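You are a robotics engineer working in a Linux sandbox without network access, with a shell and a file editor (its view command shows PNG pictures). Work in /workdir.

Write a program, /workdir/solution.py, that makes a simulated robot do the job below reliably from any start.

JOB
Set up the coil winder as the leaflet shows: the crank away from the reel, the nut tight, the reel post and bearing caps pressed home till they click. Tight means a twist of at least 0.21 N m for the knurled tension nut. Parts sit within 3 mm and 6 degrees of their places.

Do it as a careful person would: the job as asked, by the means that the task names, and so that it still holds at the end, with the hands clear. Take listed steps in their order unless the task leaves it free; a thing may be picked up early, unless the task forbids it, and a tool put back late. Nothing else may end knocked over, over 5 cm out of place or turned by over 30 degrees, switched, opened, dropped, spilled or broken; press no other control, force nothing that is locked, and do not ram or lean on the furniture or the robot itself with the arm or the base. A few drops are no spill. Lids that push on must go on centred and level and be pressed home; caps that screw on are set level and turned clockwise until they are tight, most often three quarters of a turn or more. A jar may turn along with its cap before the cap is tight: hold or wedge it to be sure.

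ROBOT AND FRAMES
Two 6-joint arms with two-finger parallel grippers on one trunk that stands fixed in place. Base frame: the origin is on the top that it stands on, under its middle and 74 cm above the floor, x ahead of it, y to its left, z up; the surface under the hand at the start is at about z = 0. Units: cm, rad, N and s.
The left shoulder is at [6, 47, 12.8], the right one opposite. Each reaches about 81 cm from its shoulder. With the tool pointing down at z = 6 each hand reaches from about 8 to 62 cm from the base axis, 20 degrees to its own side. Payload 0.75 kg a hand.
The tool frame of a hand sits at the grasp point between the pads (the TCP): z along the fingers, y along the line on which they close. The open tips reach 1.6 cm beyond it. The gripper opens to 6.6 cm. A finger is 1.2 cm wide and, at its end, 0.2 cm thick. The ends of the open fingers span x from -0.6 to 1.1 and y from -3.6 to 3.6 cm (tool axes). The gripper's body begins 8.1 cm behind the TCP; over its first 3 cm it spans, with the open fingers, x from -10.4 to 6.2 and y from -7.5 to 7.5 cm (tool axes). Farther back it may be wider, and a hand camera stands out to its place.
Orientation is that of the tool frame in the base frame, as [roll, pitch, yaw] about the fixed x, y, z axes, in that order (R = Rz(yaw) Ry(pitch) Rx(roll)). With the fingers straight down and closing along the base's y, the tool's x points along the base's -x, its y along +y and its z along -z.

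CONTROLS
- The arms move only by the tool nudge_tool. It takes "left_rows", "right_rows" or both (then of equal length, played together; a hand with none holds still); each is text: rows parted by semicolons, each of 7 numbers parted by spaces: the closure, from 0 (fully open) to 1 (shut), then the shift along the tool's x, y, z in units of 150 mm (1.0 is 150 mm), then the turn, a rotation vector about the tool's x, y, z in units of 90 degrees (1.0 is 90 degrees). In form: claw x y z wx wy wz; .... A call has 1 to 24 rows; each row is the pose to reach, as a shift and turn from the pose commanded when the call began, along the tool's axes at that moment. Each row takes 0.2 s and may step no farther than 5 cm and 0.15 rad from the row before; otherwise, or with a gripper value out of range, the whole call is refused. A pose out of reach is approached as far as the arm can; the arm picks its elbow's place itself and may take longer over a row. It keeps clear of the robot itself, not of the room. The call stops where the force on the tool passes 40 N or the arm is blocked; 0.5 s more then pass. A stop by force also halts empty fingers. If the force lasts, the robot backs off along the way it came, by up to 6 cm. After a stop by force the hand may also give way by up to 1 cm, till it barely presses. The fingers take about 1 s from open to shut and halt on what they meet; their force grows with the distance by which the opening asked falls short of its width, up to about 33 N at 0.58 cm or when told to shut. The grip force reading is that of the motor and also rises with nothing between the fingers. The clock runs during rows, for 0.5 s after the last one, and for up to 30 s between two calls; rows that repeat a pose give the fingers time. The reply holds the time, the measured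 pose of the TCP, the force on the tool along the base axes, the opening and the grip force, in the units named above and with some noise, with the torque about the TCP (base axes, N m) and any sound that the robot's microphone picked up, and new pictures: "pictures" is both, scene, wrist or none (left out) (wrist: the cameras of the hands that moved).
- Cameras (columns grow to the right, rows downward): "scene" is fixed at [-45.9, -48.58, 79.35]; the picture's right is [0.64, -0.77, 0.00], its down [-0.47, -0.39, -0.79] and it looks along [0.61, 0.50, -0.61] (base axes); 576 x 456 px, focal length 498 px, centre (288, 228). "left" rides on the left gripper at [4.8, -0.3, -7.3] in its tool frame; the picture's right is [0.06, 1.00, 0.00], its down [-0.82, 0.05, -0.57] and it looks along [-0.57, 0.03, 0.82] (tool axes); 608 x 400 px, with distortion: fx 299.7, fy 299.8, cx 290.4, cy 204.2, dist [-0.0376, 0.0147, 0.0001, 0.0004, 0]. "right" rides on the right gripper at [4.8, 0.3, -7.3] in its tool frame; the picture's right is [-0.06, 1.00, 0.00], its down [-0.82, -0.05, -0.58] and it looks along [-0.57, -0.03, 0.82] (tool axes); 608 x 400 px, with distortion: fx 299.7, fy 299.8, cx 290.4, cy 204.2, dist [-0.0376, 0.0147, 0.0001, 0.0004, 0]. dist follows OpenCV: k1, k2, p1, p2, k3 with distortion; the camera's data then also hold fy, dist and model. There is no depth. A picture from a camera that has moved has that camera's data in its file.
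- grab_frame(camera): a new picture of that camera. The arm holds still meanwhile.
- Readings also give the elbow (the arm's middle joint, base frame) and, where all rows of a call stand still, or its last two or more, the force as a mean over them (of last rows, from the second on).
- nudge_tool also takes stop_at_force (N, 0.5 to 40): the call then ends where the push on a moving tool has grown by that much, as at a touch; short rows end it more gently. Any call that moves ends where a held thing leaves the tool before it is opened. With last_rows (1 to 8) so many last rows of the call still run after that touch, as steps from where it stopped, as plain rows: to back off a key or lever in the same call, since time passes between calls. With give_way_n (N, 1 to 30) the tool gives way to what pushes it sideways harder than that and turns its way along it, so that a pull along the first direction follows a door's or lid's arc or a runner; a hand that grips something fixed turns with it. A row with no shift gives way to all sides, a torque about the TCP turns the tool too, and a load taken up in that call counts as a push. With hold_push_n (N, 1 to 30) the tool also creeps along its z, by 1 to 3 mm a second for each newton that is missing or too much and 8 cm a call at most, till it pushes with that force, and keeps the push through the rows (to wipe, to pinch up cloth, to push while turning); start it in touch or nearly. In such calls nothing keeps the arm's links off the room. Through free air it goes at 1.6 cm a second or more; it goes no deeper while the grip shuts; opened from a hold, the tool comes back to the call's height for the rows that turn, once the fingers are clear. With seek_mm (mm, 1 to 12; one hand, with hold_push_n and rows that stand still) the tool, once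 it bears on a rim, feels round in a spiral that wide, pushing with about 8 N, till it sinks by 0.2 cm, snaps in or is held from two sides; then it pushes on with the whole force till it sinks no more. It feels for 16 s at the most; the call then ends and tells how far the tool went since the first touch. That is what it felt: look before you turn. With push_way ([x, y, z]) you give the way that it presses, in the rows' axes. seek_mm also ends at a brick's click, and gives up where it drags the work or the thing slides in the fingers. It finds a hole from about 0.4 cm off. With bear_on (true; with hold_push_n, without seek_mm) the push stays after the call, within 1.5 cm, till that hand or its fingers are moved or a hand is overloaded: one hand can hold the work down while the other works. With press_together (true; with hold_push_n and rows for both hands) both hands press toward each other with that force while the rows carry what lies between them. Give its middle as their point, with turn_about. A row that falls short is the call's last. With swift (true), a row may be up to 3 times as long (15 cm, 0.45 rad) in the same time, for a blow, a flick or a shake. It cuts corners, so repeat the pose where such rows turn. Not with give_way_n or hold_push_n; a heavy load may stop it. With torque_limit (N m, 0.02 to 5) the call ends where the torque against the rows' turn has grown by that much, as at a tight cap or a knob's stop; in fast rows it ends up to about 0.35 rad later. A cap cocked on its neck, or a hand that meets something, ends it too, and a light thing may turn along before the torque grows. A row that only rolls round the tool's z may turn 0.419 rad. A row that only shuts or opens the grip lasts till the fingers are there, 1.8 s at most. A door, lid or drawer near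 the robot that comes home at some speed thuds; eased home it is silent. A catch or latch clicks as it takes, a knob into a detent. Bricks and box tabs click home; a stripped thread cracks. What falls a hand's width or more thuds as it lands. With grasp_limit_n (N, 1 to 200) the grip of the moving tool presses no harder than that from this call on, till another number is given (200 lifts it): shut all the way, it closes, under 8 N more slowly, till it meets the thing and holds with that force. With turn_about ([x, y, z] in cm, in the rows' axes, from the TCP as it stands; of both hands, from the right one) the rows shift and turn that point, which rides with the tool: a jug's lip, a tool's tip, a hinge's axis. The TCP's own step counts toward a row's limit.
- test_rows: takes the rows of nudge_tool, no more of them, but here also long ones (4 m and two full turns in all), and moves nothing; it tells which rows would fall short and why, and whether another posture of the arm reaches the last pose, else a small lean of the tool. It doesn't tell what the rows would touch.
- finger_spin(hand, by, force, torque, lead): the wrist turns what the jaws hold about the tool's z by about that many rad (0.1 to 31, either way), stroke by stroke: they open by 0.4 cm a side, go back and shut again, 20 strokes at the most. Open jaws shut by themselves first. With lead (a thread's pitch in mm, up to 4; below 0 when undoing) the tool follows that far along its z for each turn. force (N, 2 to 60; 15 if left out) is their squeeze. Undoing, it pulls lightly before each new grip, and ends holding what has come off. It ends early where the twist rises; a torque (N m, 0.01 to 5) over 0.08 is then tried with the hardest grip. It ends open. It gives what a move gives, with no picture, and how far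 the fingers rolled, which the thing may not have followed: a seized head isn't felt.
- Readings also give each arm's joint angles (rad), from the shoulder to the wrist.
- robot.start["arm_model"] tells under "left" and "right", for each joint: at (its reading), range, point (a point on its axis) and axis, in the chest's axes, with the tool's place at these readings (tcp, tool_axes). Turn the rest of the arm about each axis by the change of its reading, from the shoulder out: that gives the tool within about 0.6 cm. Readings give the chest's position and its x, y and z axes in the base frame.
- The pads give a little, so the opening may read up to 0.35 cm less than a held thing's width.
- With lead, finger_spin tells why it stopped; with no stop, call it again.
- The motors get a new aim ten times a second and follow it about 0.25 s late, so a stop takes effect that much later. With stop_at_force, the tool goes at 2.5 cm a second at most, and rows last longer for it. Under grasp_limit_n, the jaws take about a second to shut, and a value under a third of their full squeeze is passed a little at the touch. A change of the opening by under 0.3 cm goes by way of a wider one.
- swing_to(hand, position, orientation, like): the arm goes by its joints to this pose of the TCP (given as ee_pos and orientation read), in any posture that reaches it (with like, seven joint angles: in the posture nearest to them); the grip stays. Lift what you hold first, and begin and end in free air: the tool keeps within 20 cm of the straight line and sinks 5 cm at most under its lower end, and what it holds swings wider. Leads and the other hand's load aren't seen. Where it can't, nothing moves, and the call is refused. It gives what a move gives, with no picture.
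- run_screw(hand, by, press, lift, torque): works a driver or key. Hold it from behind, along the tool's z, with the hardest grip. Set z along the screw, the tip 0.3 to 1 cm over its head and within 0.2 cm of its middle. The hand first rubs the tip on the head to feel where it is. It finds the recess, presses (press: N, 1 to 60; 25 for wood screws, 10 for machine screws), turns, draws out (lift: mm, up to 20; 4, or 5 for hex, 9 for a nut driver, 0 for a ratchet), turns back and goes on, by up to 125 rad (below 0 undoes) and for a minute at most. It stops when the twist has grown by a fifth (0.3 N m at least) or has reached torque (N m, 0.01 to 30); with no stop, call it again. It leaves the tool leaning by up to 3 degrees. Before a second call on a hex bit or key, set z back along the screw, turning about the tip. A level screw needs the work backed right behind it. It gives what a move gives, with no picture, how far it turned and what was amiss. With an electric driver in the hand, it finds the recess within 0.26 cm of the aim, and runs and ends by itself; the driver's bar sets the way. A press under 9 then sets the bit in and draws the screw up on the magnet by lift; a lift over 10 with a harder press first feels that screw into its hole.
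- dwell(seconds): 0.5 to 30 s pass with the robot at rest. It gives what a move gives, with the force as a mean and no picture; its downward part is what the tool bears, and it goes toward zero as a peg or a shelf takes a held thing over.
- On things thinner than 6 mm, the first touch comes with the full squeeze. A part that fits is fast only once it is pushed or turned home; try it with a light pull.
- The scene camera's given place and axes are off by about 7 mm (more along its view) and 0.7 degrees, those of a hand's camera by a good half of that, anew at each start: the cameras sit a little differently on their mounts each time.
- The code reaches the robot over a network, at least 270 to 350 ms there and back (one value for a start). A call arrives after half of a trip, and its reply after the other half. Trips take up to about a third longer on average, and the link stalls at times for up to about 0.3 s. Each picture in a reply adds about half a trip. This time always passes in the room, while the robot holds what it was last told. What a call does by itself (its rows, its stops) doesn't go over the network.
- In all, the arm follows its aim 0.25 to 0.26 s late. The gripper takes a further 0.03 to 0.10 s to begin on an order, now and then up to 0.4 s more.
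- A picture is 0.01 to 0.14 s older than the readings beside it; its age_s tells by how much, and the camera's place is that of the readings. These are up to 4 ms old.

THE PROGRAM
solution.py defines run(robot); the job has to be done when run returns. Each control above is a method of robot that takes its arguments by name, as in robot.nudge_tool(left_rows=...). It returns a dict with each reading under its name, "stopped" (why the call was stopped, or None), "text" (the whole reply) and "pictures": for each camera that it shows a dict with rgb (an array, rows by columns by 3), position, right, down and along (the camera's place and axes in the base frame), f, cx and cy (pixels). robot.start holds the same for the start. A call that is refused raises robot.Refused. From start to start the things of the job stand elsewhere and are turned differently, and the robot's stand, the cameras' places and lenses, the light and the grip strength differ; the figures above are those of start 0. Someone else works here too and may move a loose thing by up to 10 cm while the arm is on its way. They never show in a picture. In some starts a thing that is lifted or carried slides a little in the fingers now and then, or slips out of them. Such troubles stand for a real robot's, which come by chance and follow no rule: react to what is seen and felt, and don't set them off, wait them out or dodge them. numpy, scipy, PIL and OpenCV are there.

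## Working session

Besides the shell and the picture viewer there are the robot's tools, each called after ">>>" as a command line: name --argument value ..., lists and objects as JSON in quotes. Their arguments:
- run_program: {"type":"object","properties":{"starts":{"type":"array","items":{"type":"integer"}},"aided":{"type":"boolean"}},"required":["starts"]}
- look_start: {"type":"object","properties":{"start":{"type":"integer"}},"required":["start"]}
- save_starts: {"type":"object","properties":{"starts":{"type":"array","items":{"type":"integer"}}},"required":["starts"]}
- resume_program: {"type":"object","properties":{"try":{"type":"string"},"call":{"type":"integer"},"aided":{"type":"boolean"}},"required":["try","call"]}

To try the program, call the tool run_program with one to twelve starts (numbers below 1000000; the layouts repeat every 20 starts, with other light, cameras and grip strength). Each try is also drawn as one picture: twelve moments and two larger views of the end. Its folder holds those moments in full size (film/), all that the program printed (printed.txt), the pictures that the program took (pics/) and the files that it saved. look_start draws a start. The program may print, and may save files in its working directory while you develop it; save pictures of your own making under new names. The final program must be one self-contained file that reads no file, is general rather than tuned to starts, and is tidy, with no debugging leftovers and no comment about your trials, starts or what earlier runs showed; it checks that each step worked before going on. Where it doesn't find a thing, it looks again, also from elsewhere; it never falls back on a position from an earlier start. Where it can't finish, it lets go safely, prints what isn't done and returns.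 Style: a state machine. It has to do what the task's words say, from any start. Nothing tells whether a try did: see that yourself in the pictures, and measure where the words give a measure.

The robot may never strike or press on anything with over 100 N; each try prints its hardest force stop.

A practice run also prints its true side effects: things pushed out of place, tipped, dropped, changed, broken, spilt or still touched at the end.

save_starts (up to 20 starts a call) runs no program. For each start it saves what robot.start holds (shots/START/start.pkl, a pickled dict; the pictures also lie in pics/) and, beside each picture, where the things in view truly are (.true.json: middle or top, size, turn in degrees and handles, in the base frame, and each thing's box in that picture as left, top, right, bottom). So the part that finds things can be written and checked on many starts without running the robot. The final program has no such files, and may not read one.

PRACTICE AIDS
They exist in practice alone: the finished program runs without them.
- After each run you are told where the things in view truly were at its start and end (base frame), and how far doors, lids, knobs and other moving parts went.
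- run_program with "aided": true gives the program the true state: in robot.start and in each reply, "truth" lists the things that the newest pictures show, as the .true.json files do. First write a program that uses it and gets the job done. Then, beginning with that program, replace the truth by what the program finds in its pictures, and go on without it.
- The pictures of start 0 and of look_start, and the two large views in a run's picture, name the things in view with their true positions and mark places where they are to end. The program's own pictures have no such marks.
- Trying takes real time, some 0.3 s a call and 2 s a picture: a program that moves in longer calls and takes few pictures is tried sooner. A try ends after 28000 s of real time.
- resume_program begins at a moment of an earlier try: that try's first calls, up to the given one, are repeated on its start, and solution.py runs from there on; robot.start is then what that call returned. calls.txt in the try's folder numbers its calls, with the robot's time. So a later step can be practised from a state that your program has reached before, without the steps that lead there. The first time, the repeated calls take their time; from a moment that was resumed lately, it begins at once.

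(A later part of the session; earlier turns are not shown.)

```bash
cd /workdir && cat src/i_find.py src/j_crew.py
```

```text
# -------------------------------------------------------------------------------- finding the parts

CELL = 1 / 3
LEVELS = 0.8 * np.arange(1, 10)
BENCH_AREA = ((-6, -62), (58, 62))
ON_FLOOR = np.array([1, 1, 0.004, 0.0005, 0.0005, 0.3])
IN_HAND = np.array([0.07, 0.07, 0.04, 0.007, 0.007, 0.007])


def floor_grid(area, cell=CELL):
    (x0, y0), (x1, y1) = area
    return np.stack(np.broadcast_arrays(np.arange(x0, x1, cell)[:, None], np.arange(y0, y1, cell), 0.0), -1)


def votes(views, colours, points, unseen=0.0):
    """For each colour the share of the views, near ones counting more, in which each point has it."""
    total, weight = np.float32(0.02 * unseen), np.float32(0.02)
    for view in views:
        local = view.local(points).astype(np.float32)
        pixels = view.lens.project(local).astype(np.float32)
        nearness = (sample(view.free, pixels) == 255) * (local[..., 2] > 2) * (900 / (local ** 2).sum(-1))
        total = total + nearness / 255 * np.array([sample(view.colours[colour], pixels) for colour in colours])
        weight = weight + nearness
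    return total / weight


def template(kind, up):
    """Level slices that are positive in a resting part and negative round it."""
    reach = math.ceil(kind.solid.radius + 1.5)
    grid = floor_grid(((-reach, -reach), (reach + CELL / 2, reach + CELL / 2))) + LEVELS[:, None, None, None] * Z
    inside = kind.solid.distance(kind.resting(up, (0, 0, 0)).inv()(grid)) < 0.05
    inside = inside[inside.any((1, 2))]
    around = np.array([abs(CELL * ndimage.distance_transform_edt(~level) - 1) < 0.5 for level in inside])
    return (inside / inside.sum() - 0.8 * around / around.sum()).astype(np.float32)


def guesses(kind, up, agreed, floor, vacant, most):
    """Poses in which a part may rest, from where the views agree on its colour."""
    slices = template(kind, up)
    middle = np.subtract(slices.shape[1:], 1) / 2
    yaws = np.arange(0, 1 if kind.turns > 2 and up is Z else 180, 12)
    for flip in (0,) if kind.reversible or abs(up[2]) == 1 else (0, 180):
        turns = [cv2.getRotationMatrix2D(middle, float(yaw + flip), 1) for yaw in yaws]
        scores = np.array([sum(cv2.filter2D(level, -1, cv2.warpAffine(shape, turn, shape.shape))
                               for level, shape in zip(agreed, slices)) for turn in turns])
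        best = scores.max(0) * vacant
        peaks = np.argwhere((best == ndimage.maximum_filter(best, 7)) & (best > 0.1))
        for i, j in sorted(peaks, key=lambda peak: -best[tuple(peak)])[:most]:
            yield kind.resting(up, floor[i, j], (yaws[scores[:, i, j].argmax()] + flip) * DEG)


def views_of(bench, part, views, most=6, share=0.5):
    """The nearest views that show a good share of a part."""
    points, hidden = part.pose(part.kind.solid.inner), bench.hider(part)
    near = sorted(views, key=lambda view: norm(view.pose.p - part.middle))
    shown = (view for view in near if view.shows(points).mean() > share and hidden(points, view).mean() < 1 - share)
    return list(itertools.islice(shown, most))


def spill(part, view):
    """The share of the band round a part's outline that has the part's colour too."""
    corners = cv2.convexHull(view.project(part.corners).astype(np.float32))[:, 0]
    sides = np.roll(corners, -1, 0) - corners
    band = corners + sides * np.array([0.2, 0.5, 0.8])[:, None, None] + 4 * unit(sides)[:, ::-1] * [1, -1]
    return np.average(sample(view.colours[part.kind.colour], band).mean(0), weights=norm(sides) + 1e-6) / 255


def likeness(kind, fit, views):
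    """From 0 to 1, how well both the edges and the colour of a fitted part agree with the views."""
    share = votes(views, [kind.colour], fit.pose(kind.solid.inner)).mean()
    if kind.colour not in ("brass", "blue", "orange"):
        return float(fit.support * ramp(share, 0.03, 0.3))
    spilt = np.mean([spill(Part(kind, fit.pose), view) for view in views])
    return float(fit.support * ramp(share, 0.1, 0.65) * (1 - spilt))


def best_fit(bench, part, views, spread=0.0, reaches=(6, 3, 2), sigma=ON_FLOOR, toll=0.0):
    """Fits a resting part from starts up to `spread` cm off, at a toll for each cm; gives its likeness and the fit."""
    steps = [np.zeros(6)]
    if spread:
        steps += [np.r_[shift, 0, 0, 0] for shift in circle(spread, count=6)]
        if part.kind.turns == 2 or part.pose.tilt > 0.5:
            steps += [np.r_[0, 0, 0, 0, 0, spread * turn] for turn in (-0.8, -0.4, 0.4, 0.8)]
    fits = [fit_shape(part.kind.solid, Pose(part.middle).moved(step) @ Pose(-part.middle) @ part.pose,
                      views, sigma, reaches, bench.hider(part)) for step in steps]
    return max(((likeness(part.kind, fit, views), fit) for fit in fits),
               key=lambda pair: pair[0] - toll * norm(pair[1].pose.p - part.pose.p))


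def floor_sigma(part):
    """How a resting part may differ from its pose, as far as a view from above can tell."""
    return ON_FLOOR * [1, 1, 1, 1, 1, 0.001 if part.kind.turns > 2 and part.pose.tilt < 0.5 else 1]


def in_hand(part, view, toll):
    """The fit of a part in the fingers; it is taken to have slid only where that fits better by `toll`."""
    options = []
    for slide, way in itertools.product(np.arange(-0.75, 2.6, 0.25), (view.tool.R[:, 2], -Z)):
        sigma = IN_HAND * [1, 1, 2 if slide else 1, 1, 1, 1]
        axes = turn_onto(view.tool.R[:, 2], way) @ view.tool.R
        fit = fit_shape(part.kind.solid, part.pose + slide * way, [view], sigma, (6, 3, 2, 2), axes=axes)
        options.append((fit.support - toll * bool(slide), fit))
    note("held", np.array([a for a, _ in options]), (view.tool.inv() @ max(options, key=lambda o: o[0])[1].pose).minus(view.tool.inv() @ part.pose) * MM)  #dev
    show("held " + part.kind.name, view, (part.kind.solid, part.pose), (part.kind.solid, max(options, key=lambda o: o[0])[1].pose))  #dev
    return max(options, key=lambda option: option[0])[1]


def covered(views, floor):
    """Where hardly a view shows the bare bench or plate."""
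    return votes(views, ["wood", "green"], floor).sum(0) < 0.25


def overlap(part, other):
    inner = other.pose.inv()(part.pose(part.kind.solid.inner))
    return (other.kind.solid.distance(inner) < 0).mean() > 0.08


def find_parts(bench, views, area, likely):
    """Adds the missing parts that the views show within an area: first the plain ones, then the doubtful.

    `likely` lists kinds with poses off the floor that are tried as well.
    """
    floor, colours = bench.floor(floor_grid(area)), list({kind.colour for kind in bench.missing()})
    agreed = dict(zip(colours, np.stack([votes(views, colours, floor + height * Z) for height in LEVELS], 1)))
    bulk = CELL * ndimage.distance_transform_edt(covered(views, floor)) > 4
    beside_bulk = CELL * ndimage.distance_transform_edt(~bulk) > 4
    for most, spread, least in ((5, 0, 0.68), (12, 0.5, 0.52)):
        vacant = beside_bulk & (bench.gap((floor + 0.9 * Z).reshape(-1, 1, 3), np.zeros(1)) > 0).reshape(bulk.shape)
        vacant &= bench.clutter.distance(floor + 14 * Z) > 0
        tries = [Part(kind, pose) for kind in bench.missing() for up in kind.ups
                 for pose in guesses(kind, up, agreed[kind.colour], floor, vacant, most)]
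        found = []
        for part in tries + [Part(kind, pose, 0.15) for kind, pose in likely if kind in bench.missing()]:
            near = views_of(bench, part, views)
            if len(near) > 1:
                score, fit = best_fit(bench, part, near)
                if spread and score > 0.22:
                    score, fit = best_fit(bench, part, near, spread)
                doubts = sum(overlap(phantom, Part(part.kind, fit.pose)) for phantom in bench.phantoms)
                found.append(Part(part.kind, fit.pose, score + part.likeness - 0.04 * doubts))
        for part in sorted(found, key=lambda part: -part.likeness):
            if part.likeness > least and part.kind in bench.missing() and not any(
                    overlap(part, other) or overlap(other, part) for other in bench.parts):
                bench.parts.append(part)


def bare_wood(bench, view):
    """A copy of a view with the known things blanked out and only broad patches counted as wood."""
    view = copy.copy(view)
    view.colours = {"wood": cv2.morphologyEx(view.colours["wood"], cv2.MORPH_OPEN, np.ones((7, 7)))}
    view.free = view.free.copy()
    for piece, pose in bench.obstacles(()):
        corners = view.local(pose(piece.corners))
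        if corners[:, 2].min() > 1:
            outline = cv2.convexHull(view.lens.project(corners).round().astype(np.int32))
            cv2.fillPoly(view.free, [outline], 0)
            cv2.polylines(view.free, [outline], True, 0, 9)
    return view


class Clutter:
    """The room that the leaflet, the wall and other things may fill, carved out of the survey's views."""
    STEP, AREA = 0.5, ((19, -74), (66, 74))

    def __init__(self):
        self.field = None

    def carve(self, bench, views):
        """Takes away the room that the views show to be empty or to be filled by known things."""
        views = [bare_wood(bench, view) for view in views]
        floor, heights = floor_grid(self.AREA, self.STEP), np.arange(0, 32, self.STEP)
        filled = votes(views, ["wood"], floor, unseen=1)[0] < 0.25
        labels = ndimage.label(filled)[0]
        filled &= np.bincount(labels.ravel())[labels] > 30
        leaflet, top = self.leaflet_top(filled, floor, bench.pose.p[1]), np.zeros(filled.shape)
        for height in heights:
            filled[filled] = votes(views, ["wood"], floor[filled] + height * Z)[0] < 0.25
            top += self.STEP * filled
        empty = heights >= np.where(leaflet > 0, leaflet, top)[..., None]
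        field = (self.STEP * (ndimage.distance_transform_edt(empty) - 0.5)).astype(np.float32)
        self.field = field if self.field is None else np.maximum(self.field, field)

    @staticmethod
    def leaflet_top(filled, floor, middle):
        """The height of the leaflet, which leans back from a straight foot behind the plate; zero beside it."""
        front = floor[filled.argmax(0), np.arange(filled.shape[1]), :2].astype(np.float32)
        aside = abs(front[:, 1] - middle)
        along, point = cv2.fitLine(front[aside < 16], cv2.DIST_L1, 0, 0.01, 0.01).reshape(2, 2)
        back = np.sign(along[1]) * np.array([along[1], -along[0]])
        foot = front[(abs((front - point) @ back) < 0.8) & (aside < 28) & filled.any(0)] @ along
        if len(foot) < 50:
            return np.zeros(filled.shape)
        within = abs(floor[..., :2] @ along - (foot.min() + foot.max()) / 2) < np.ptp(foot) / 2 + 0.5
        return within * np.clip(0.8 + 1.85 * (floor[..., :2] - point) @ back, 0, 28)

    def distance(self, points):
        if self.field is None:
            return np.full(points.shape[:-1], np.inf)
        cells = (points - np.r_[self.AREA[0], 0]) / self.STEP
        return ndimage.map_coordinates(self.field, np.moveaxis(cells, -1, 0), order=1, mode="nearest")


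# ------------------------------------------------------------------- going about and looking around

# Places of the left hand for its survey, mirrored for the right: distance and azimuth from the
# shoulder, and the hand's turn from that azimuth (degrees).
SURVEY = [(28, -10, 60), (22, -30, 120), (34, -40, 90), (34, -50, 60), (40, -50, 35), (28, -30, 20),
          (34, -60, 10), (28, -60, -30), (34, -60, -60), (34, -60, -90), (28, -40, -120), (24, -10, -120)]
# Attitudes in which it calibrates on the plate: turn, pitch and roll (degrees), and the camera's height.
CALIBRATION = [(-130, 0, 0, 19), (-80, -15, 12, 24), (-40, 0, -15, 19), (0, -20, 0, 25),
               (-15, 0, 0, 18), (30, 0, 15, 20), (80, -15, -12, 24), (130, 0, 0, 19)]
PLAIN, DOUBTFUL, ABSENT = 0.68, 0.45, 0.25


def around(point, reach):
    return point[:2] - reach, point[:2] + reach


class Crew:
    """Both arms, taking turns at the bench."""

    def __init__(self, robot):
        self.arms = [Arm(robot, "right"), Arm(robot, "left")]
        self.bench, self.overview = Bench(self.arms), []

    def travel(self, arm, q, **options):
        spheres, skip = hand_spheres(max(arm.opening, options.get("opening", 0))), []
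        if arm.load:
            load, skip = part_spheres(arm.load.kind.solid), [arm.load]
            spheres = np.vstack([spheres, np.c_[arm.held(load[:, :3]), load[:, 3]]])
        for stops in ([arm.goal, q], [arm.goal, arm.joints_for(arm.parking), q]):
            legs = [route(self.bench, arm, *ends, spheres, skip) for ends in itertools.pairwise(stops)]
            if all(legs):
                arm.bias = np.zeros(6)
                return arm.follow(np.vstack(legs), **options)
        raise Setback(f"the {arm.name} arm has no clear way")

    def park(self, but=None):
        for arm in self.arms:
            if arm is not but and norm(arm.tool.p - arm.parking.p) > 4:
                self.travel(arm, arm.joints_for(arm.parking))

    def attainable(self, arm, tool, opening=FULL_OPENING, drop=0.0):
        """Whether a hand can get over a pose and come down on it; near its shoulder the robot is asked, too."""
        parking, last = arm.joints_for(arm.parking), arm.joints_for(Pose.stack([tool + drop * Z, tool]))
        way = route(self.bench, arm, parking, last[0], hand_spheres(opening))
        allowed = bool(way)
        if way and norm((tool.p - arm.model.shoulder)[:2]) < 26:
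            self.park()
            if arm.opening_asked != opening:
                arm.grip(opening)
            allowed = arm.allows(np.vstack([way, last]))
            note("asked", arm.name, allowed, tool.p, norm((tool.p - arm.model.shoulder)[:2]), tool.R[:, 2], tool.R[:, 1], opening, arm.opening)  #dev
        if not allowed:
            arm.shunned.append((tool, REFUSED))
        return allowed

    def view_from(self, arm, pose, **options):
        self.park(but=arm)
        self.travel(arm, arm.joints_for(pose), rest=2, picture=True, **options)
        return arm.look()

    def survey(self, arm, turn=0.0):
        """Views of an arm's half of the bench."""
        views = []
        for distance, azimuth, yaw in np.array(SURVEY) * [1, arm.side * DEG, arm.side * DEG]:
            place = arm.model.shoulder * [1, 1, 0] + rot(azimuth * Z) @ [distance, 0, 24]
            views.append(self.view_from(arm, Pose(place, rot((azimuth + yaw + turn) * Z) @ TOOL_DOWN),
                                        opening=FULL_OPENING))
        return views

    def plate_views(self, arm, middle):
        """Views of the plate with every joint of the wrist in many positions."""
        views = []
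        for yaw, pitch, roll, height in np.array(CALIBRATION) * [arm.side * DEG, DEG, arm.side * DEG, 1]:
            for aside in range(6, 20):
                point = middle + arm.side * aside * Y
                way = point - arm.model.shoulder
                axes = rot((math.atan2(way[1], way[0]) + yaw) * Z) @ rot(-pitch * Y) @ rot(roll * X) @ TOOL_DOWN
                sight = axes @ [-0.3, 0, 0.95]
                pose = Pose(point + sight * height / sight[2] - axes @ arm.model.mount.p, axes)
                if not np.isnan(arm.model.joints_for(Pose.stack([pose, pose + 1.5 * unit(way * [1, 1, 0])]))).any():
                    views.append(self.view_from(arm, pose, opening=FULL_OPENING))
                    break
        return views

    def plate_sightings(self, views, poses):
        fits = [(view, fit_shape(PLATE, pose, [view], FREE, (20, 12, 6, 3, 2)))
                for view, pose in zip(views, poses) if pose]
        fits.sort(key=lambda pair: -pair[1].support)
        return [sighting(view, self.bench, fit) for view, fit in fits if fit.support > 0.7]

    def locate_plate(self, arm, views, near):
        """Calibrates an arm on the plate, which lies roughly at `near`, either way round; gives its sightings."""
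        seen = max((self.plate_sightings(views, [search_plate([view], guess) for view in views])
                    for guess in near @ even_turns(2)), key=len)
        if len(seen) > 2:
            found = arm.model.tool(seen[0].q) @ arm.model.mount @ seen[0].pose
            self.bench.pose = level_pose(*found.p[:2], PLATE_TOP, found.yaw)
            calibrate([arm], seen)
            for view in views:
                view.update()
            seen = self.plate_sightings(views, itertools.repeat(self.bench.pose))
        if len(seen) < 5:
            arm.model.errors *= 0
            raise Setback(f"the {arm.name} camera saw too little of the base plate")
        return seen

    def learn_wood(self, views):
        """Takes each camera's colour of the bench top as its reference."""
        points = self.bench.floor(floor_grid(((5, -50), (42, 50)), 1))
        points = points[points[..., 2] == 0]
        for arm in self.arms:
            seen = [sample(view.image, view.project(points))[view.shows(points)] for view in views if view.arm is arm]
            arm.wood = np.median(tones(np.vstack(seen)), 0)

    def views_round(self, point, distance, slant, count):
        arm, tools = viewpoints(self.bench, self.arms, point, distance, slant, count, self.attainable)
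        return [self.view_from(arm, tool, opening=FULL_OPENING) for tool in tools]

    def view_before(self, arm, part, tool, opening):
        """A steep view of a part, with the hand turned much as in the pose `tool` and drawn back from it."""
        sight = tool.R @ SIGHT
        steeper = rot(max(math.acos(-sight[2]) - 33 * DEG, 0) * unit(np.cross(Z, sight))) @ tool.R
        tools = Pose.stack([Pose(part.middle - axes @ (arm.model.mount.p + distance * SIGHT), axes)
                            for axes in (steeper, tool.R) for distance in (12, 13.5, 15, 17, 19, 22)])
        q = arm.model.joints_for(tools) + 0 * arm.model.joints_for(tools + Z)
        clear = (self.bench.clearance(arm, q, hand_spheres(FULL_OPENING)) > 0.8) & (arm.dislike(tools) < REFUSED / 2)
        clear &= placed(tools, hand_spheres(FULL_OPENING)[:12])[..., 2].min(-1) > part.corners[:, 2].max() + 1
        for k in np.flatnonzero(clear):
            if self.attainable(arm, tools[k]):
                return self.view_from(arm, tools[k], opening=FULL_OPENING)
        return self.view_from(arm, tool + LIFT * Z, opening=opening)

    def forget_gone(self, views):
        """Takes the loose parts off the record that the views should show and do not."""
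        for part in self.bench.loose():
            near = [view for view in views_of(self.bench, part, views, share=0.8)
                    if norm(view.pose.p - part.middle) < 30]
            if near and best_fit(self.bench, part, near, 0.4)[0] < ABSENT:
                note("gone", part.kind.name, part.middle)  #dev
                self.bench.parts.remove(part)

    def look_for_parts(self, views, area, likely=()):
        self.forget_gone(views)
        if views and self.bench.missing():
            find_parts(self.bench, views, area, [(MANDREL, self.bench.pose @ IN_CRADLE), *likely])
            if any(self.bench.clutter.distance(part.corners).min() < 1 for part in self.bench.loose()):
                self.bench.clutter.carve(self.bench, self.overview)

    def examine(self, part):
        """Finds a part afresh from nearby; what cannot be found again was no part."""
        views = self.views_round(part.middle, 13 + part.kind.solid.radius, 30 * DEG, 3)
        if len(views) > 1:
            self.bench.parts.remove(part)
            known = list(self.bench.parts)
            self.look_for_parts(views, around(part.middle, 5 + part.kind.solid.radius))
            for found in set(self.bench.parts) - set(known):
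                found.examined = True
                note("examined", part.kind.name, part.likeness, found.kind.name, found.likeness, found.middle)  #dev
            if not any(overlap(part, other) for other in self.bench.parts):
                self.bench.phantoms.append(part)
            for view in views: show("examine", view, (part.kind.solid, part.pose))  #dev
        part.examined = True

    def find_foot(self, post):
        """Finds how the square foot under the post's flange is turned; tells whether that worked."""
        views = self.views_round(post.pose(0.8 * Z), 14, (56 if post.pose.tilt < 0.5 else 30) * DEG, 3)
        if not views:
            return False
        post.pose = best_fit(self.bench, post, views, 0.5)[1].pose
        hidden, inward = self.bench.hider(post), post.pose.inv()

        def not_foot(points, view):
            return hidden(points, view) | (inward(points)[:, 2] > 1.4)

        fits = [fit_shape(POST.solid, post.pose @ level_pose(0, 0, 0, yaw * DEG), views,
                          [0.03, 0.03, 0.03, 0.001, 0.001, 0.2], (4, 2, 2), not_foot, post.pose.R)
                for yaw in range(0, 90, 10)]
        best = max(fits, key=lambda fit: fit.support)
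        note("foot", [round(f.support, 2) for f in fits], [round(wrap(f.pose.yaw / DEG, 90), 1) for f in fits], best.count)  #dev
        for view in views: show("foot", view, (POST.solid, best.pose))  #dev
        post.pose = best.pose
        return best.support > DOUBTFUL
```

```bash
cd /workdir && cat src/a_geometry.py src/b_camera.py src/d1_solids.py src/d2_parts.py
```

```text
"""Sets up the coil winder in the order of its leaflet.

Each hand first calibrates itself on the winder's base plate and surveys the bench with its
camera. Parts are found by colour and located by fitting the edges of solid models to the
pictures. A state machine then takes every part through look, pick, fit and check; a part that
lies on its side, or that only the other hand can fit, is first stood on a free spot.

Lengths are in cm, angles in rad, forces in N.
"""
import copy
import itertools
import math
from dataclasses import dataclass, replace
from functools import cached_property

import cv2
import numpy as np
from scipy import ndimage
from scipy.spatial import ConvexHull
from scipy.spatial.transform import Rotation

DEG = math.pi / 180
X, Y, Z = np.eye(3)
TOOL_DOWN = np.diag([-1.0, 1.0, -1.0])


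class Setback(Exception):
    """A step did not go as it should."""


# ------------------------------------------------------------------------------------ geometry

def norm(v):
    return np.linalg.norm(v, axis=-1)


def unit(v):
    return v / (norm(v)[..., None] + 1e-12)


def wrap(angle, period=2 * math.pi):
    return (angle + period / 2) % period - period / 2


def rot(vector):
    """Rotation matrices of rotation vectors (any leading dimensions)."""
    vector = np.asarray(vector, float)
    return Rotation.from_rotvec(vector.reshape(-1, 3)).as_matrix().reshape(vector.shape + (3,))


def rotvec(matrix):
    return Rotation.from_matrix(matrix.reshape(-1, 3, 3)).as_rotvec().reshape(matrix.shape[:-1])


def turn_onto(a, b):
    """The smallest rotation that takes direction a to direction b."""
    axis = np.cross(a, b)
    return rot(unit(axis) * math.atan2(norm(axis), a @ b))


def apply(matrix, vector):
    return (matrix @ vector[..., None])[..., 0]


class Pose:
    """A rigid transform; p and R may have leading batch dimensions."""

    def __init__(self, p=(0, 0, 0), R=np.eye(3)):
        self.p, self.R = np.array(p, float), np.array(R, float)

    def __matmul__(self, other):
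        return Pose(self.p + apply(self.R, other.p), self.R @ other.R)

    def __call__(self, points):
        return np.asarray(points, float) @ self.R.T + self.p

    def __add__(self, shift):
        return Pose(self.p + shift, self.R)

    def __getitem__(self, index):
        return Pose(self.p[index], self.R[index])

    @staticmethod
    def stack(poses):
        return Pose([a.p for a in poses], [a.R for a in poses])

    def inv(self):
        back = np.swapaxes(self.R, -1, -2)
        return Pose(-apply(back, self.p), back)

    def moved(self, step):
        """Shifted and turned about its own origin by a 6-vector in the outer axes."""
        return Pose(self.p + step[..., :3], rot(step[..., 3:]) @ self.R)

    def minus(self, other):
        """The 6-vector by which `other` has to be moved to become this pose."""
        return np.concatenate([self.p - other.p, rotvec(self.R @ np.swapaxes(other.R, -1, -2))], -1)

    @property
    def yaw(self):
        return math.atan2(self.R[1, 0], self.R[0, 0])

    @property
    def tilt(self):
        return math.acos(np.clip(self.R[2, 2], -1, 1))


def level_pose(x, y, z, yaw=0.0):
    return Pose([x, y, z], rot(yaw * Z))


def even_turns(count):
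    return Pose(np.zeros((count, 3)), rot(np.arange(count)[:, None] * 2 * math.pi / count * Z))


# ------------------------------------------------------------------------------------ pictures

class Lens:
    """Projection between a hand camera's own frame and its picture."""

    def __init__(self, picture):
        self.focal = np.array([picture["f"], picture.get("fy", picture["f"])])
        self.centre = np.array([picture["cx"], picture["cy"]]) - 0.5
        self.dist = np.array(picture.get("dist", np.zeros(5)), float)
        self.shape = picture["rgb"].shape[:2]

    def project(self, points):
        flat = np.clip(points[..., :2] / np.maximum(points[..., 2:], 0.2), -3, 3)
        x, y = flat[..., 0], flat[..., 1]
        k1, k2, p1, p2, k3 = self.dist
        r2 = np.minimum(x * x + y * y, 2.0)
        gain = 1 + r2 * (k1 + r2 * (k2 + r2 * k3))
        bent = np.stack([x * gain + 2 * p1 * x * y + p2 * (r2 + 2 * x * x),
                         y * gain + 2 * p2 * x * y + p1 * (r2 + 2 * y * y)], -1)
        return bent * self.focal + self.centre


def sample(image, pixels):
    """Bilinear samples of an image, zero outside it."""
    flat = np.asarray(pixels, np.float32).reshape(-1, 2)
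    grid = np.zeros((len(flat) // 1024 + 1, 1024, 2), np.float32)
    grid.reshape(-1, 2)[:len(flat)] = flat
    values = cv2.remap(image, grid, None, cv2.INTER_LINEAR)
    return values.reshape((-1,) + image.shape[2:])[:len(flat)].reshape(pixels.shape[:-1] + image.shape[2:])


def edge_normals(lens, points, tangents):
    """Pixels of edge points given in the camera's frame, and the edges' normals in the picture."""
    pixels = lens.project(points)
    along = unit(lens.project(points + 0.01 * tangents) - pixels)
    return pixels, np.stack([along[:, 1], -along[:, 0]], -1)


def edge_peaks(image, pixels, normals, reach, keep=3):
    """The strongest colour steps within `reach` pixels along each normal: offsets and heights."""
    offsets = np.arange(-reach - 1.5, reach + 1.6, 0.5)
    along = np.stack([-normals[:, 1], normals[:, 0]], -1)[:, None]
    line = pixels[:, None] + offsets[:, None] * normals[:, None]
    profile = sum(sample(image, line + side * along).astype(np.float32) for side in (-1, 0, 1)) / 3
    slope = norm(profile[:, 2:] - profile[:, :-2])
    before, at, after = slope[:, :-2], slope[:, 1:-1], slope[:, 2:]
    height = np.where((at >= before) & (at > after), at, 0)
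    place = offsets[2:-2] + 0.25 * (before - after) / np.minimum(before - 2 * at + after, -1e-6)
    best = np.argsort(-height * np.exp(-0.5 * (offsets[2:-2] / reach) ** 2), axis=1)[:, :keep]
    return np.take_along_axis(place, best, 1), np.take_along_axis(height, best, 1)


def ramp(value, low, high):
    return np.clip((value - low) / (high - low), 0, 1)


def tones(rgb):
    """Redness, yellowness and brightness as logarithms, which light and colour cast only shift."""
    red, green, blue = np.moveaxis(np.log(rgb.astype(np.float32) + 8), -1, 0)
    return np.stack([red - green, green - blue, green], -1)


def colour_maps(image, wood):
    """How well each pixel suits each material, from 0 to 255; `wood` holds the bench top's tones."""
    red, yellow, light = np.moveaxis(tones(image) - wood, -1, 0)
    blue = ramp(yellow, -0.45, -0.6)
    green = ramp(red - 0.65 * np.minimum(yellow, 0), -0.17, -0.3)
    grey = ramp(yellow, -0.08, -0.2) * (1 - blue) * (1 - green)
    metal = ramp(red + yellow, -0.03, -0.13) * (1 - blue) * (1 - green)
    brass = ramp(yellow - np.maximum(red, 0), 0.14, 0.26)
    orange = ramp(red - 0.25 * yellow, 0.14, 0.24)
    plain = (1 - brass) * (1 - orange)
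    maps = dict(blue=blue, green=green, metal=metal, brass=brass, orange=orange,
                white=grey * ramp(light, -0.4, 0.25), black=grey * ramp(light, 0, -0.5),
                cork=plain * ramp(red + yellow, -0.06, 0.2),
                wood=plain * (1 - grey) * (1 - blue) * (1 - green) * ramp(light, -1.2, -0.8))
    return {name: (255 * share).astype(np.uint8) for name, share in maps.items()}


# Outline of the finger on the tool's +y side as its camera sees it, y counted from the pad:
# two points of the outer edge, the two corners of the tip, and a point of the inner edge.
FINGER_OUTLINE = np.array([[1.14, 0.811, 0.16], [0.852, 0.183, 1.6], [0.897, -0.007, 1.6],
                           [-0.131, -0.012, 1.6], [-1.899, 0.485, -3.22]])
FULL_OPENING = 6.6


def finger_outline(side, opening):
    return (FINGER_OUTLINE + opening / 2 * Y) * [1, side, 1]


class View:
    """A picture of a hand camera with the joint angles at which it was taken."""

    def __init__(self, arm, rgb, q, opening):
        self.arm, self.lens, self.q, self.opening = arm, arm.lens, q, opening
        self.image = cv2.GaussianBlur(np.ascontiguousarray(rgb, np.uint8), (0, 0), 0.7)
        self.update()

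    def update(self):
        """Takes the camera's pose, and the area its fingers leave free, from the arm's model."""
        model = self.arm.model
        self.tool = model.tool(self.q)
        self.pose = self.tool @ model.mount
        rows, columns = self.lens.shape
        self.free = np.zeros(self.lens.shape, np.uint8)
        self.free[2:-2, 2:-2] = 255
        for side in (-1, 1):
            outer, top, _, corner, inner = pixels = self.lens.project(
                model.mount.inv()(finger_outline(side, self.opening)))
            shoulder = outer + (outer - top) * 28 / max(outer[1] - top[1], 1)
            border = columns * (0.5 + side)
            shape = np.vstack([[border, shoulder[1]], shoulder, pixels, corner + 3 * (inner - corner),
                               [border, 2 * rows]]).round().astype(np.int32)
            cv2.fillPoly(self.free, [shape], 0)
            cv2.polylines(self.free, [shape], True, 0, 5)

    @cached_property
    def colours(self):
        return colour_maps(self.image, self.arm.wood)

    def local(self, points):
        return (points - self.pose.p) @ self.pose.R

    def project(self, points):
        return self.lens.project(self.local(points))

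    def shows(self, points):
        local = self.local(points)
        return (sample(self.free, self.lens.project(local)) == 255) & (local[..., 2] > 2)


@dataclass
class Fit:
    """A shape's pose as fitted to pictures; `support` is the share of its edges that were found."""
    pose: Pose
    support: float
    count: int
    information: np.ndarray


MIN_EDGE = 3.0
FREE = np.array([3, 3, 3, 0.2, 0.2, 0.2])


def match_edges(shape, pose, view, reach, hidden):
    """Edge offsets found in one view, and their derivative by a step of the shape's pose."""
    points, tangents = shape.edges(pose.inv()(view.pose.p))
    points, tangents = pose(points), tangents @ pose.R.T
    local = view.local(points)
    pixels, normals = edge_normals(view.lens, local, tangents @ view.pose.R)
    use = local[:, 2] > 2
    for side in (-1, 0, 1):
        use &= sample(view.free, pixels + side * min(reach, 4) * normals) == 255
    if hidden and use.any():
        use[use] = ~hidden(points[use], view)
    points, local, pixels, normals = points[use], local[use], pixels[use], normals[use]
    offsets, heights = edge_peaks(view.image, pixels, normals, reach)
    slope = np.c_[normals, -(normals * local[:, :2]).sum(1) / local[:, 2]] * view.lens.focal[0] / local[:, 2:]
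    slope = slope @ view.pose.R.T
    return offsets, heights, np.c_[slope, np.cross(points - pose.p, slope)]


def edge_support(found, slope):
    """The share of edges found, with half the say for the direction in which the fewest were."""
    across = (unit(slope[:, :2]) @ circle(1, count=24)[:12, :2].T) ** 4
    return float(found.mean() + ((found @ across + found.mean()) / (across.sum(0) + 1)).min()) / 2


def fit_shape(shape, guess, views, sigma, reaches=(4, 2), hidden=None, axes=np.eye(3), start=None):
    """Fits a shape's edges to views. `sigma` tells how far, along and about `axes`, `guess` may be off."""
    both = np.kron(np.eye(2), axes)
    stiffness = both @ np.diag(np.asarray(sigma, float) ** -2) @ both.T
    pose, support, count, information = start or guess, 0.0, 0, np.zeros((6, 6))
    for reach in reaches:
        matches = [match_edges(shape, pose, view, reach, hidden) for view in views]
        offsets, heights, slope = (np.concatenate(parts) for parts in zip(*matches))
        count = len(offsets)
        if count < 8:
            return Fit(pose, 0.0, count, np.zeros((6, 6)))
        trust = np.where(heights > MIN_EDGE, heights / (heights + 12), 0)
        trust *= heights / (heights.max(1, keepdims=True) + 1e-9)
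        strayed, step = pose.minus(guess), np.zeros(6)
        for spread in np.geomspace(0.7 * reach, max(0.2 * reach, 0.6), 6):
            misses = offsets - (slope @ step)[:, None]
            weights = trust * np.exp(-0.5 * (misses / spread) ** 2)
            weights /= (weights.sum(1, keepdims=True) + 0.3) * max(spread, 0.8) ** 2
            information = slope.T @ (slope * weights.sum(1)[:, None])
            pull = slope.T @ (weights * misses).sum(1) - stiffness @ (strayed + step)
            step += np.linalg.solve(information + stiffness, pull)
        support = edge_support(((abs(misses) < max(0.2 * reach, 1.0)) & (trust > 0.1)).any(1), slope)
        pose = pose.moved(step)
    return Fit(pose, support, count, information)


# --------------------------------------------------------------------------------- solid models

class Piece:
    """A convex body; a round one has its axis along z."""

    def __init__(self, corners, is_round=False):
        self.corners, self.is_round = np.array(corners, float), is_round
        low, high = self.corners.min(0), self.corners.max(0)
        self.middle, self.half = (low + high) / 2, (high - low) / 2
        self.hull = ConvexHull(self.corners)
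        self.planes = np.unique(self.hull.equations.round(6), axis=0)

    def contains(self, points):
        return (points @ self.planes[:, :3].T + self.planes[:, 3] < 0).all(-1)

    def distance(self, points):
        """Signed distance of points from the box or cylinder round the piece."""
        beyond = abs(points - self.middle)
        if self.is_round:
            beyond = np.stack([norm(beyond[..., :2]), beyond[..., 2]], -1)
        beyond = beyond - self.half[-beyond.shape[-1]:]
        return norm(np.maximum(beyond, 0)) + np.minimum(beyond.max(-1), 0)

    def hides(self, points, eye):
        """Whether the piece lies between each point and the eye."""
        start = points @ self.planes[:, :3].T + self.planes[:, 3] + 0.004
        rate = (eye - points) @ self.planes[:, :3].T + 1e-12
        cross = -start / rate
        return np.where(rate < 0, cross, 0).max(1) < np.where(rate > 0, cross, 1).min(1)

    def creases(self, spacing):
        """Points along the edges, each with the edge's direction and its two faces' normals."""
        hull = self.hull
        for face, neighbours in enumerate(hull.neighbors):
            for corner, other in enumerate(neighbours):
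                first, second = hull.equations[[face, other], :3]
                if face < other and first @ second < 0.9999:
                    a, b = self.corners[np.delete(hull.simplices[face], corner)]
                    count = max(1, round(norm(b - a) / spacing))
                    yield from ((a + (b - a) * (k + 0.5) / count, unit(b - a), first, second) for k in range(count))


def turned(*profile, centre=(0, 0)):
    """A round piece through (radius, height) pairs."""
    count = 36 if max(radius for radius, _ in profile) > 1 else 24
    return Piece(np.vstack([circle(radius, z, count, centre) for radius, z in profile]), True)


def block(half, low, high, centre=(0, 0)):
    return Piece(np.vstack([rectangle(centre, half, z) for z in (low, high)]))


def mirrored(half_depth, *outline):
    """Two prisms along y, with an outline of (x, z) pairs and its mirror image."""
    return [Piece([(side * x, y, z) for x, z in outline for y in (-half_depth, half_depth)]) for side in (-1, 1)]


class Solid:
    """A union of convex pieces, perhaps with a bore through it along z."""

    def __init__(self, *pieces, bore=0.0, spacing=0.2):
        self.pieces, self.bore = pieces, bore
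        self.corners = np.vstack([piece.corners for piece in pieces])
        self.bounds = Piece(self.corners, all(piece.is_round for piece in pieces))
        self.middle, self.height = self.bounds.middle, self.corners[:, 2].max()
        self.radius = norm(self.corners - self.middle).max()
        creases = []
        for piece in pieces:
            own = np.array(list(piece.creases(spacing)))
            point, first, second = own[:, 0], 0.01 * own[:, 2], 0.01 * own[:, 3]
            covered = np.zeros((3, len(own)), bool)
            for other in set(pieces) - {piece}:
                covered |= other.contains(point + [first + second, first - second, second - first])
            creases.append(own[~covered.any(0) | (covered[0] & (covered[1] != covered[2]))])
        for z, face in ((0, -Z), (self.height, Z)) if bore else ():
            creases.append([(point, unit(np.cross(Z, point)), face, 0 * Z) for point in circle(bore, z, 20)])
        self.points, self.tangents, self.first, self.second = np.concatenate(creases).transpose(1, 0, 2)
        on_end = np.maximum(abs(self.first[:, 2]), abs(self.second[:, 2])) > 0.99
        self.sharp = on_end | ((self.first * self.second).sum(1) < 0.6)
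        spread = self.middle + self.bounds.half * np.random.default_rng(0).uniform(-1, 1, (4000, 3))
        self.inner = spread[self.distance(spread) < -0.15][:60]

    def distance(self, points):
        return np.min([piece.distance(points) for piece in self.pieces], 0)

    def hides(self, points, eye):
        return np.any([piece.hides(points, eye) for piece in self.pieces], 0)

    def edges(self, eye):
        """The outline and the sharp edges seen from a point given in the solid's own frame."""
        first, second = (((eye - self.points) * normal).sum(1) > 0 for normal in (self.first, self.second))
        seen = (first != second) | (self.sharp & first)
        seen[seen] = ~self.hides(self.points[seen], eye)
        return self.points[seen], self.tangents[seen]


# ------------------------------------------------------------------------------------ the parts

@dataclass(eq=False)
class Kind:
    """A sort of part. Its frame has z along its axis and, but for the mandrel, starts at its foot.

    pinches: where it may be gripped, as (height, direction of the squeeze, width).
    ups:     the directions that point up when it rests on a level floor, as it is fitted first.
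    turns:   in how many ways round its axis it fits.
    """
    name: str
    count: int
    colour: str
    solid: Solid
    pinches: list
    ups: tuple = (Z, X)
    turns: int = 36

    @property
    def reversible(self):
        return self.solid.bore > 0 or len(self.solid.pieces) == 1

    @cached_property
    def turnings(self):
        """The turns about its axis that leave it as it was."""
        return even_turns(self.turns)

    def resting(self, up, place, yaw=0.0):
        """Its pose on the floor point `place`."""
        turn = rot(yaw * Z) @ (rot(math.pi * X) if up[2] == -1 else turn_onto(up, Z))
        middle = turn @ self.solid.middle
        return Pose(np.subtract(place, [middle[0], middle[1], (self.solid.corners @ up).min()]), turn)


PIN = Kind("guide pin", 2, "brass",
           Solid(turned((0.43, 0), (0.6, 0.17), (0.6, 4.43), (0.43, 4.6))), [(3.5, 0, 1.2)])
ROLLER = Kind("guide roller", 2, "white",
              Solid(turned((1.6, 0), (1.6, 0.6), (1.2, 1)), turned((1.2, 1), (1.6, 1.4), (1.6, 2)), bore=0.64),
              [(0.85, 0, 3.2)])
POST = Kind("reel post", 1, "metal",
            Solid(block((0.9, 0.9), 0, 1.5), turned((1.6, 1.5), (1.6, 1.9)),
                  turned((0.6, 1.9), (0.6, 7.55), (0.48, 7.67)), turned((0.39, 7.67), (0.39, 9.3), (0.3, 9.4))),
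            [(height, angle * DEG, 1.2) for height in (6.3, 3.8) for angle in range(0, 90, 10)],
            (Z, unit(X - 0.161 * Z)), 4)
DISC = Kind("cork brake disc", 1, "cork", Solid(turned((2.2, 0), (2.2, 0.8)), bore=0.65), [(0.75, 0, 4.4)])
REEL = Kind("copper wire reel", 1, "orange",
            Solid(turned((2.8, 0), (2.8, 0.3)), turned((2.5, 0.3), (2.5, 3.7)), turned((2.8, 3.7), (2.8, 4)), bore=0.7),
            [(3.3, 0, 5.6)])
COLLAR = Kind("blue collar", 1, "blue", Solid(turned((1.6, 0), (1.6, 1.2)), bore=0.65), [(0.8, 0, 3.2)])
NUT = Kind("knurled tension nut", 1, "brass",
           Solid(turned((1.44, 0), (1.48, 0.04), (1.48, 1.36), (1.44, 1.4)), bore=0.475), [(0.9, 0, 3.0)])
UPRIGHT = Kind("winder upright", 2, "metal",
               Solid(block((1.5, 0.8), 0, 1.6), block((2, 0.8), 1.6, 6.4),
                     *mirrored(0.8, (0.54, 6.4), (2, 6.4), (2, 7.7), (1.9, 7.8), (0.73, 7.8), (0.54, 7.61))),
               [(5.2, 90 * DEG, 1.6), (6.0, 0, 4.0)], (Z, Y, X, -Z), 2)
MANDREL = Kind("crank mandrel", 1, "metal",
               Solid(turned((0.5, -7.15), (0.5, -4.75)), turned((1, -4.75), (1, 4.75)),
                     turned((0.5, 4.75), (0.5, 7.45)), turned((2.3, 7.45), (2.3, 8.45)), spacing=0.35),
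               [(1.0, 0, 2.0)], (unit(X + 0.107 * Z),))
CAP = Kind("bearing cap", 2, "black",
           Solid(Piece([*block((2.4, 0.9), 0.8, 1.7).corners, *rectangle((0, 0), (2.3, 0.8), 1.8)]),
                 *mirrored(0.9, (2.06, 0.8), (2.4, 0.8), (2.4, 0), (2.18, 0), (2.06, 0.12))),
           [(1.35, 90 * DEG, 1.8), (1.0, 0, 4.8)], (Z, Y, -Z, X), 2)
KINDS = (PIN, ROLLER, POST, DISC, REEL, COLLAR, NUT, UPRIGHT, MANDREL, CAP)


@dataclass(eq=False)
class Part:
    kind: Kind
    pose: Pose
    likeness: float = 0.0
    examined: bool = False
    fitted: bool = False

    @property
    def middle(self):
        return self.pose(self.kind.solid.middle)

    @property
    def corners(self):
        return self.pose(self.kind.solid.corners)

    def hides(self, points, eye):
        inward = self.pose.inv()
        return self.kind.solid.hides(inward(points), inward(eye))


@dataclass(eq=False)
class Step:
    """A part's seat in the plate's frame, how far it slides to get there, and whether it clicks home."""
    kind: Kind
    seat: Pose
    depth: float
    clicks: bool = False


NUT_TRAVEL, NUT_PITCH = 0.75, 0.125
LEAFLET = [*(Step(PIN, Pose([*hole, -1.6]), 1.6) for hole in PIN_HOLES),
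           *(Step(ROLLER, Pose([*hole, 0]), 3.0) for hole in PIN_HOLES),
           Step(POST, Pose([*POST_SOCKET, -1.5]), 1.5, True),
           Step(DISC, Pose([*POST_SOCKET, 0.4]), 7.5),
           Step(REEL, Pose([*POST_SOCKET, 1.2]), 6.7),
           Step(COLLAR, Pose([*POST_SOCKET, 5.2]), 2.7),
           Step(NUT, Pose([*POST_SOCKET, 6.4 + NUT_TRAVEL]), 0.8),
           *(Step(UPRIGHT, Pose([*socket, -1.6]), 1.6) for socket in UPRIGHT_SOCKETS),
           Step(MANDREL, Pose([*np.mean(UPRIGHT_SOCKETS, 0), 5.3], rot(90 * DEG * X)), 1.4),
           *(Step(CAP, Pose([*socket, 5.4]), 0.8, True) for socket in UPRIGHT_SOCKETS)]
```

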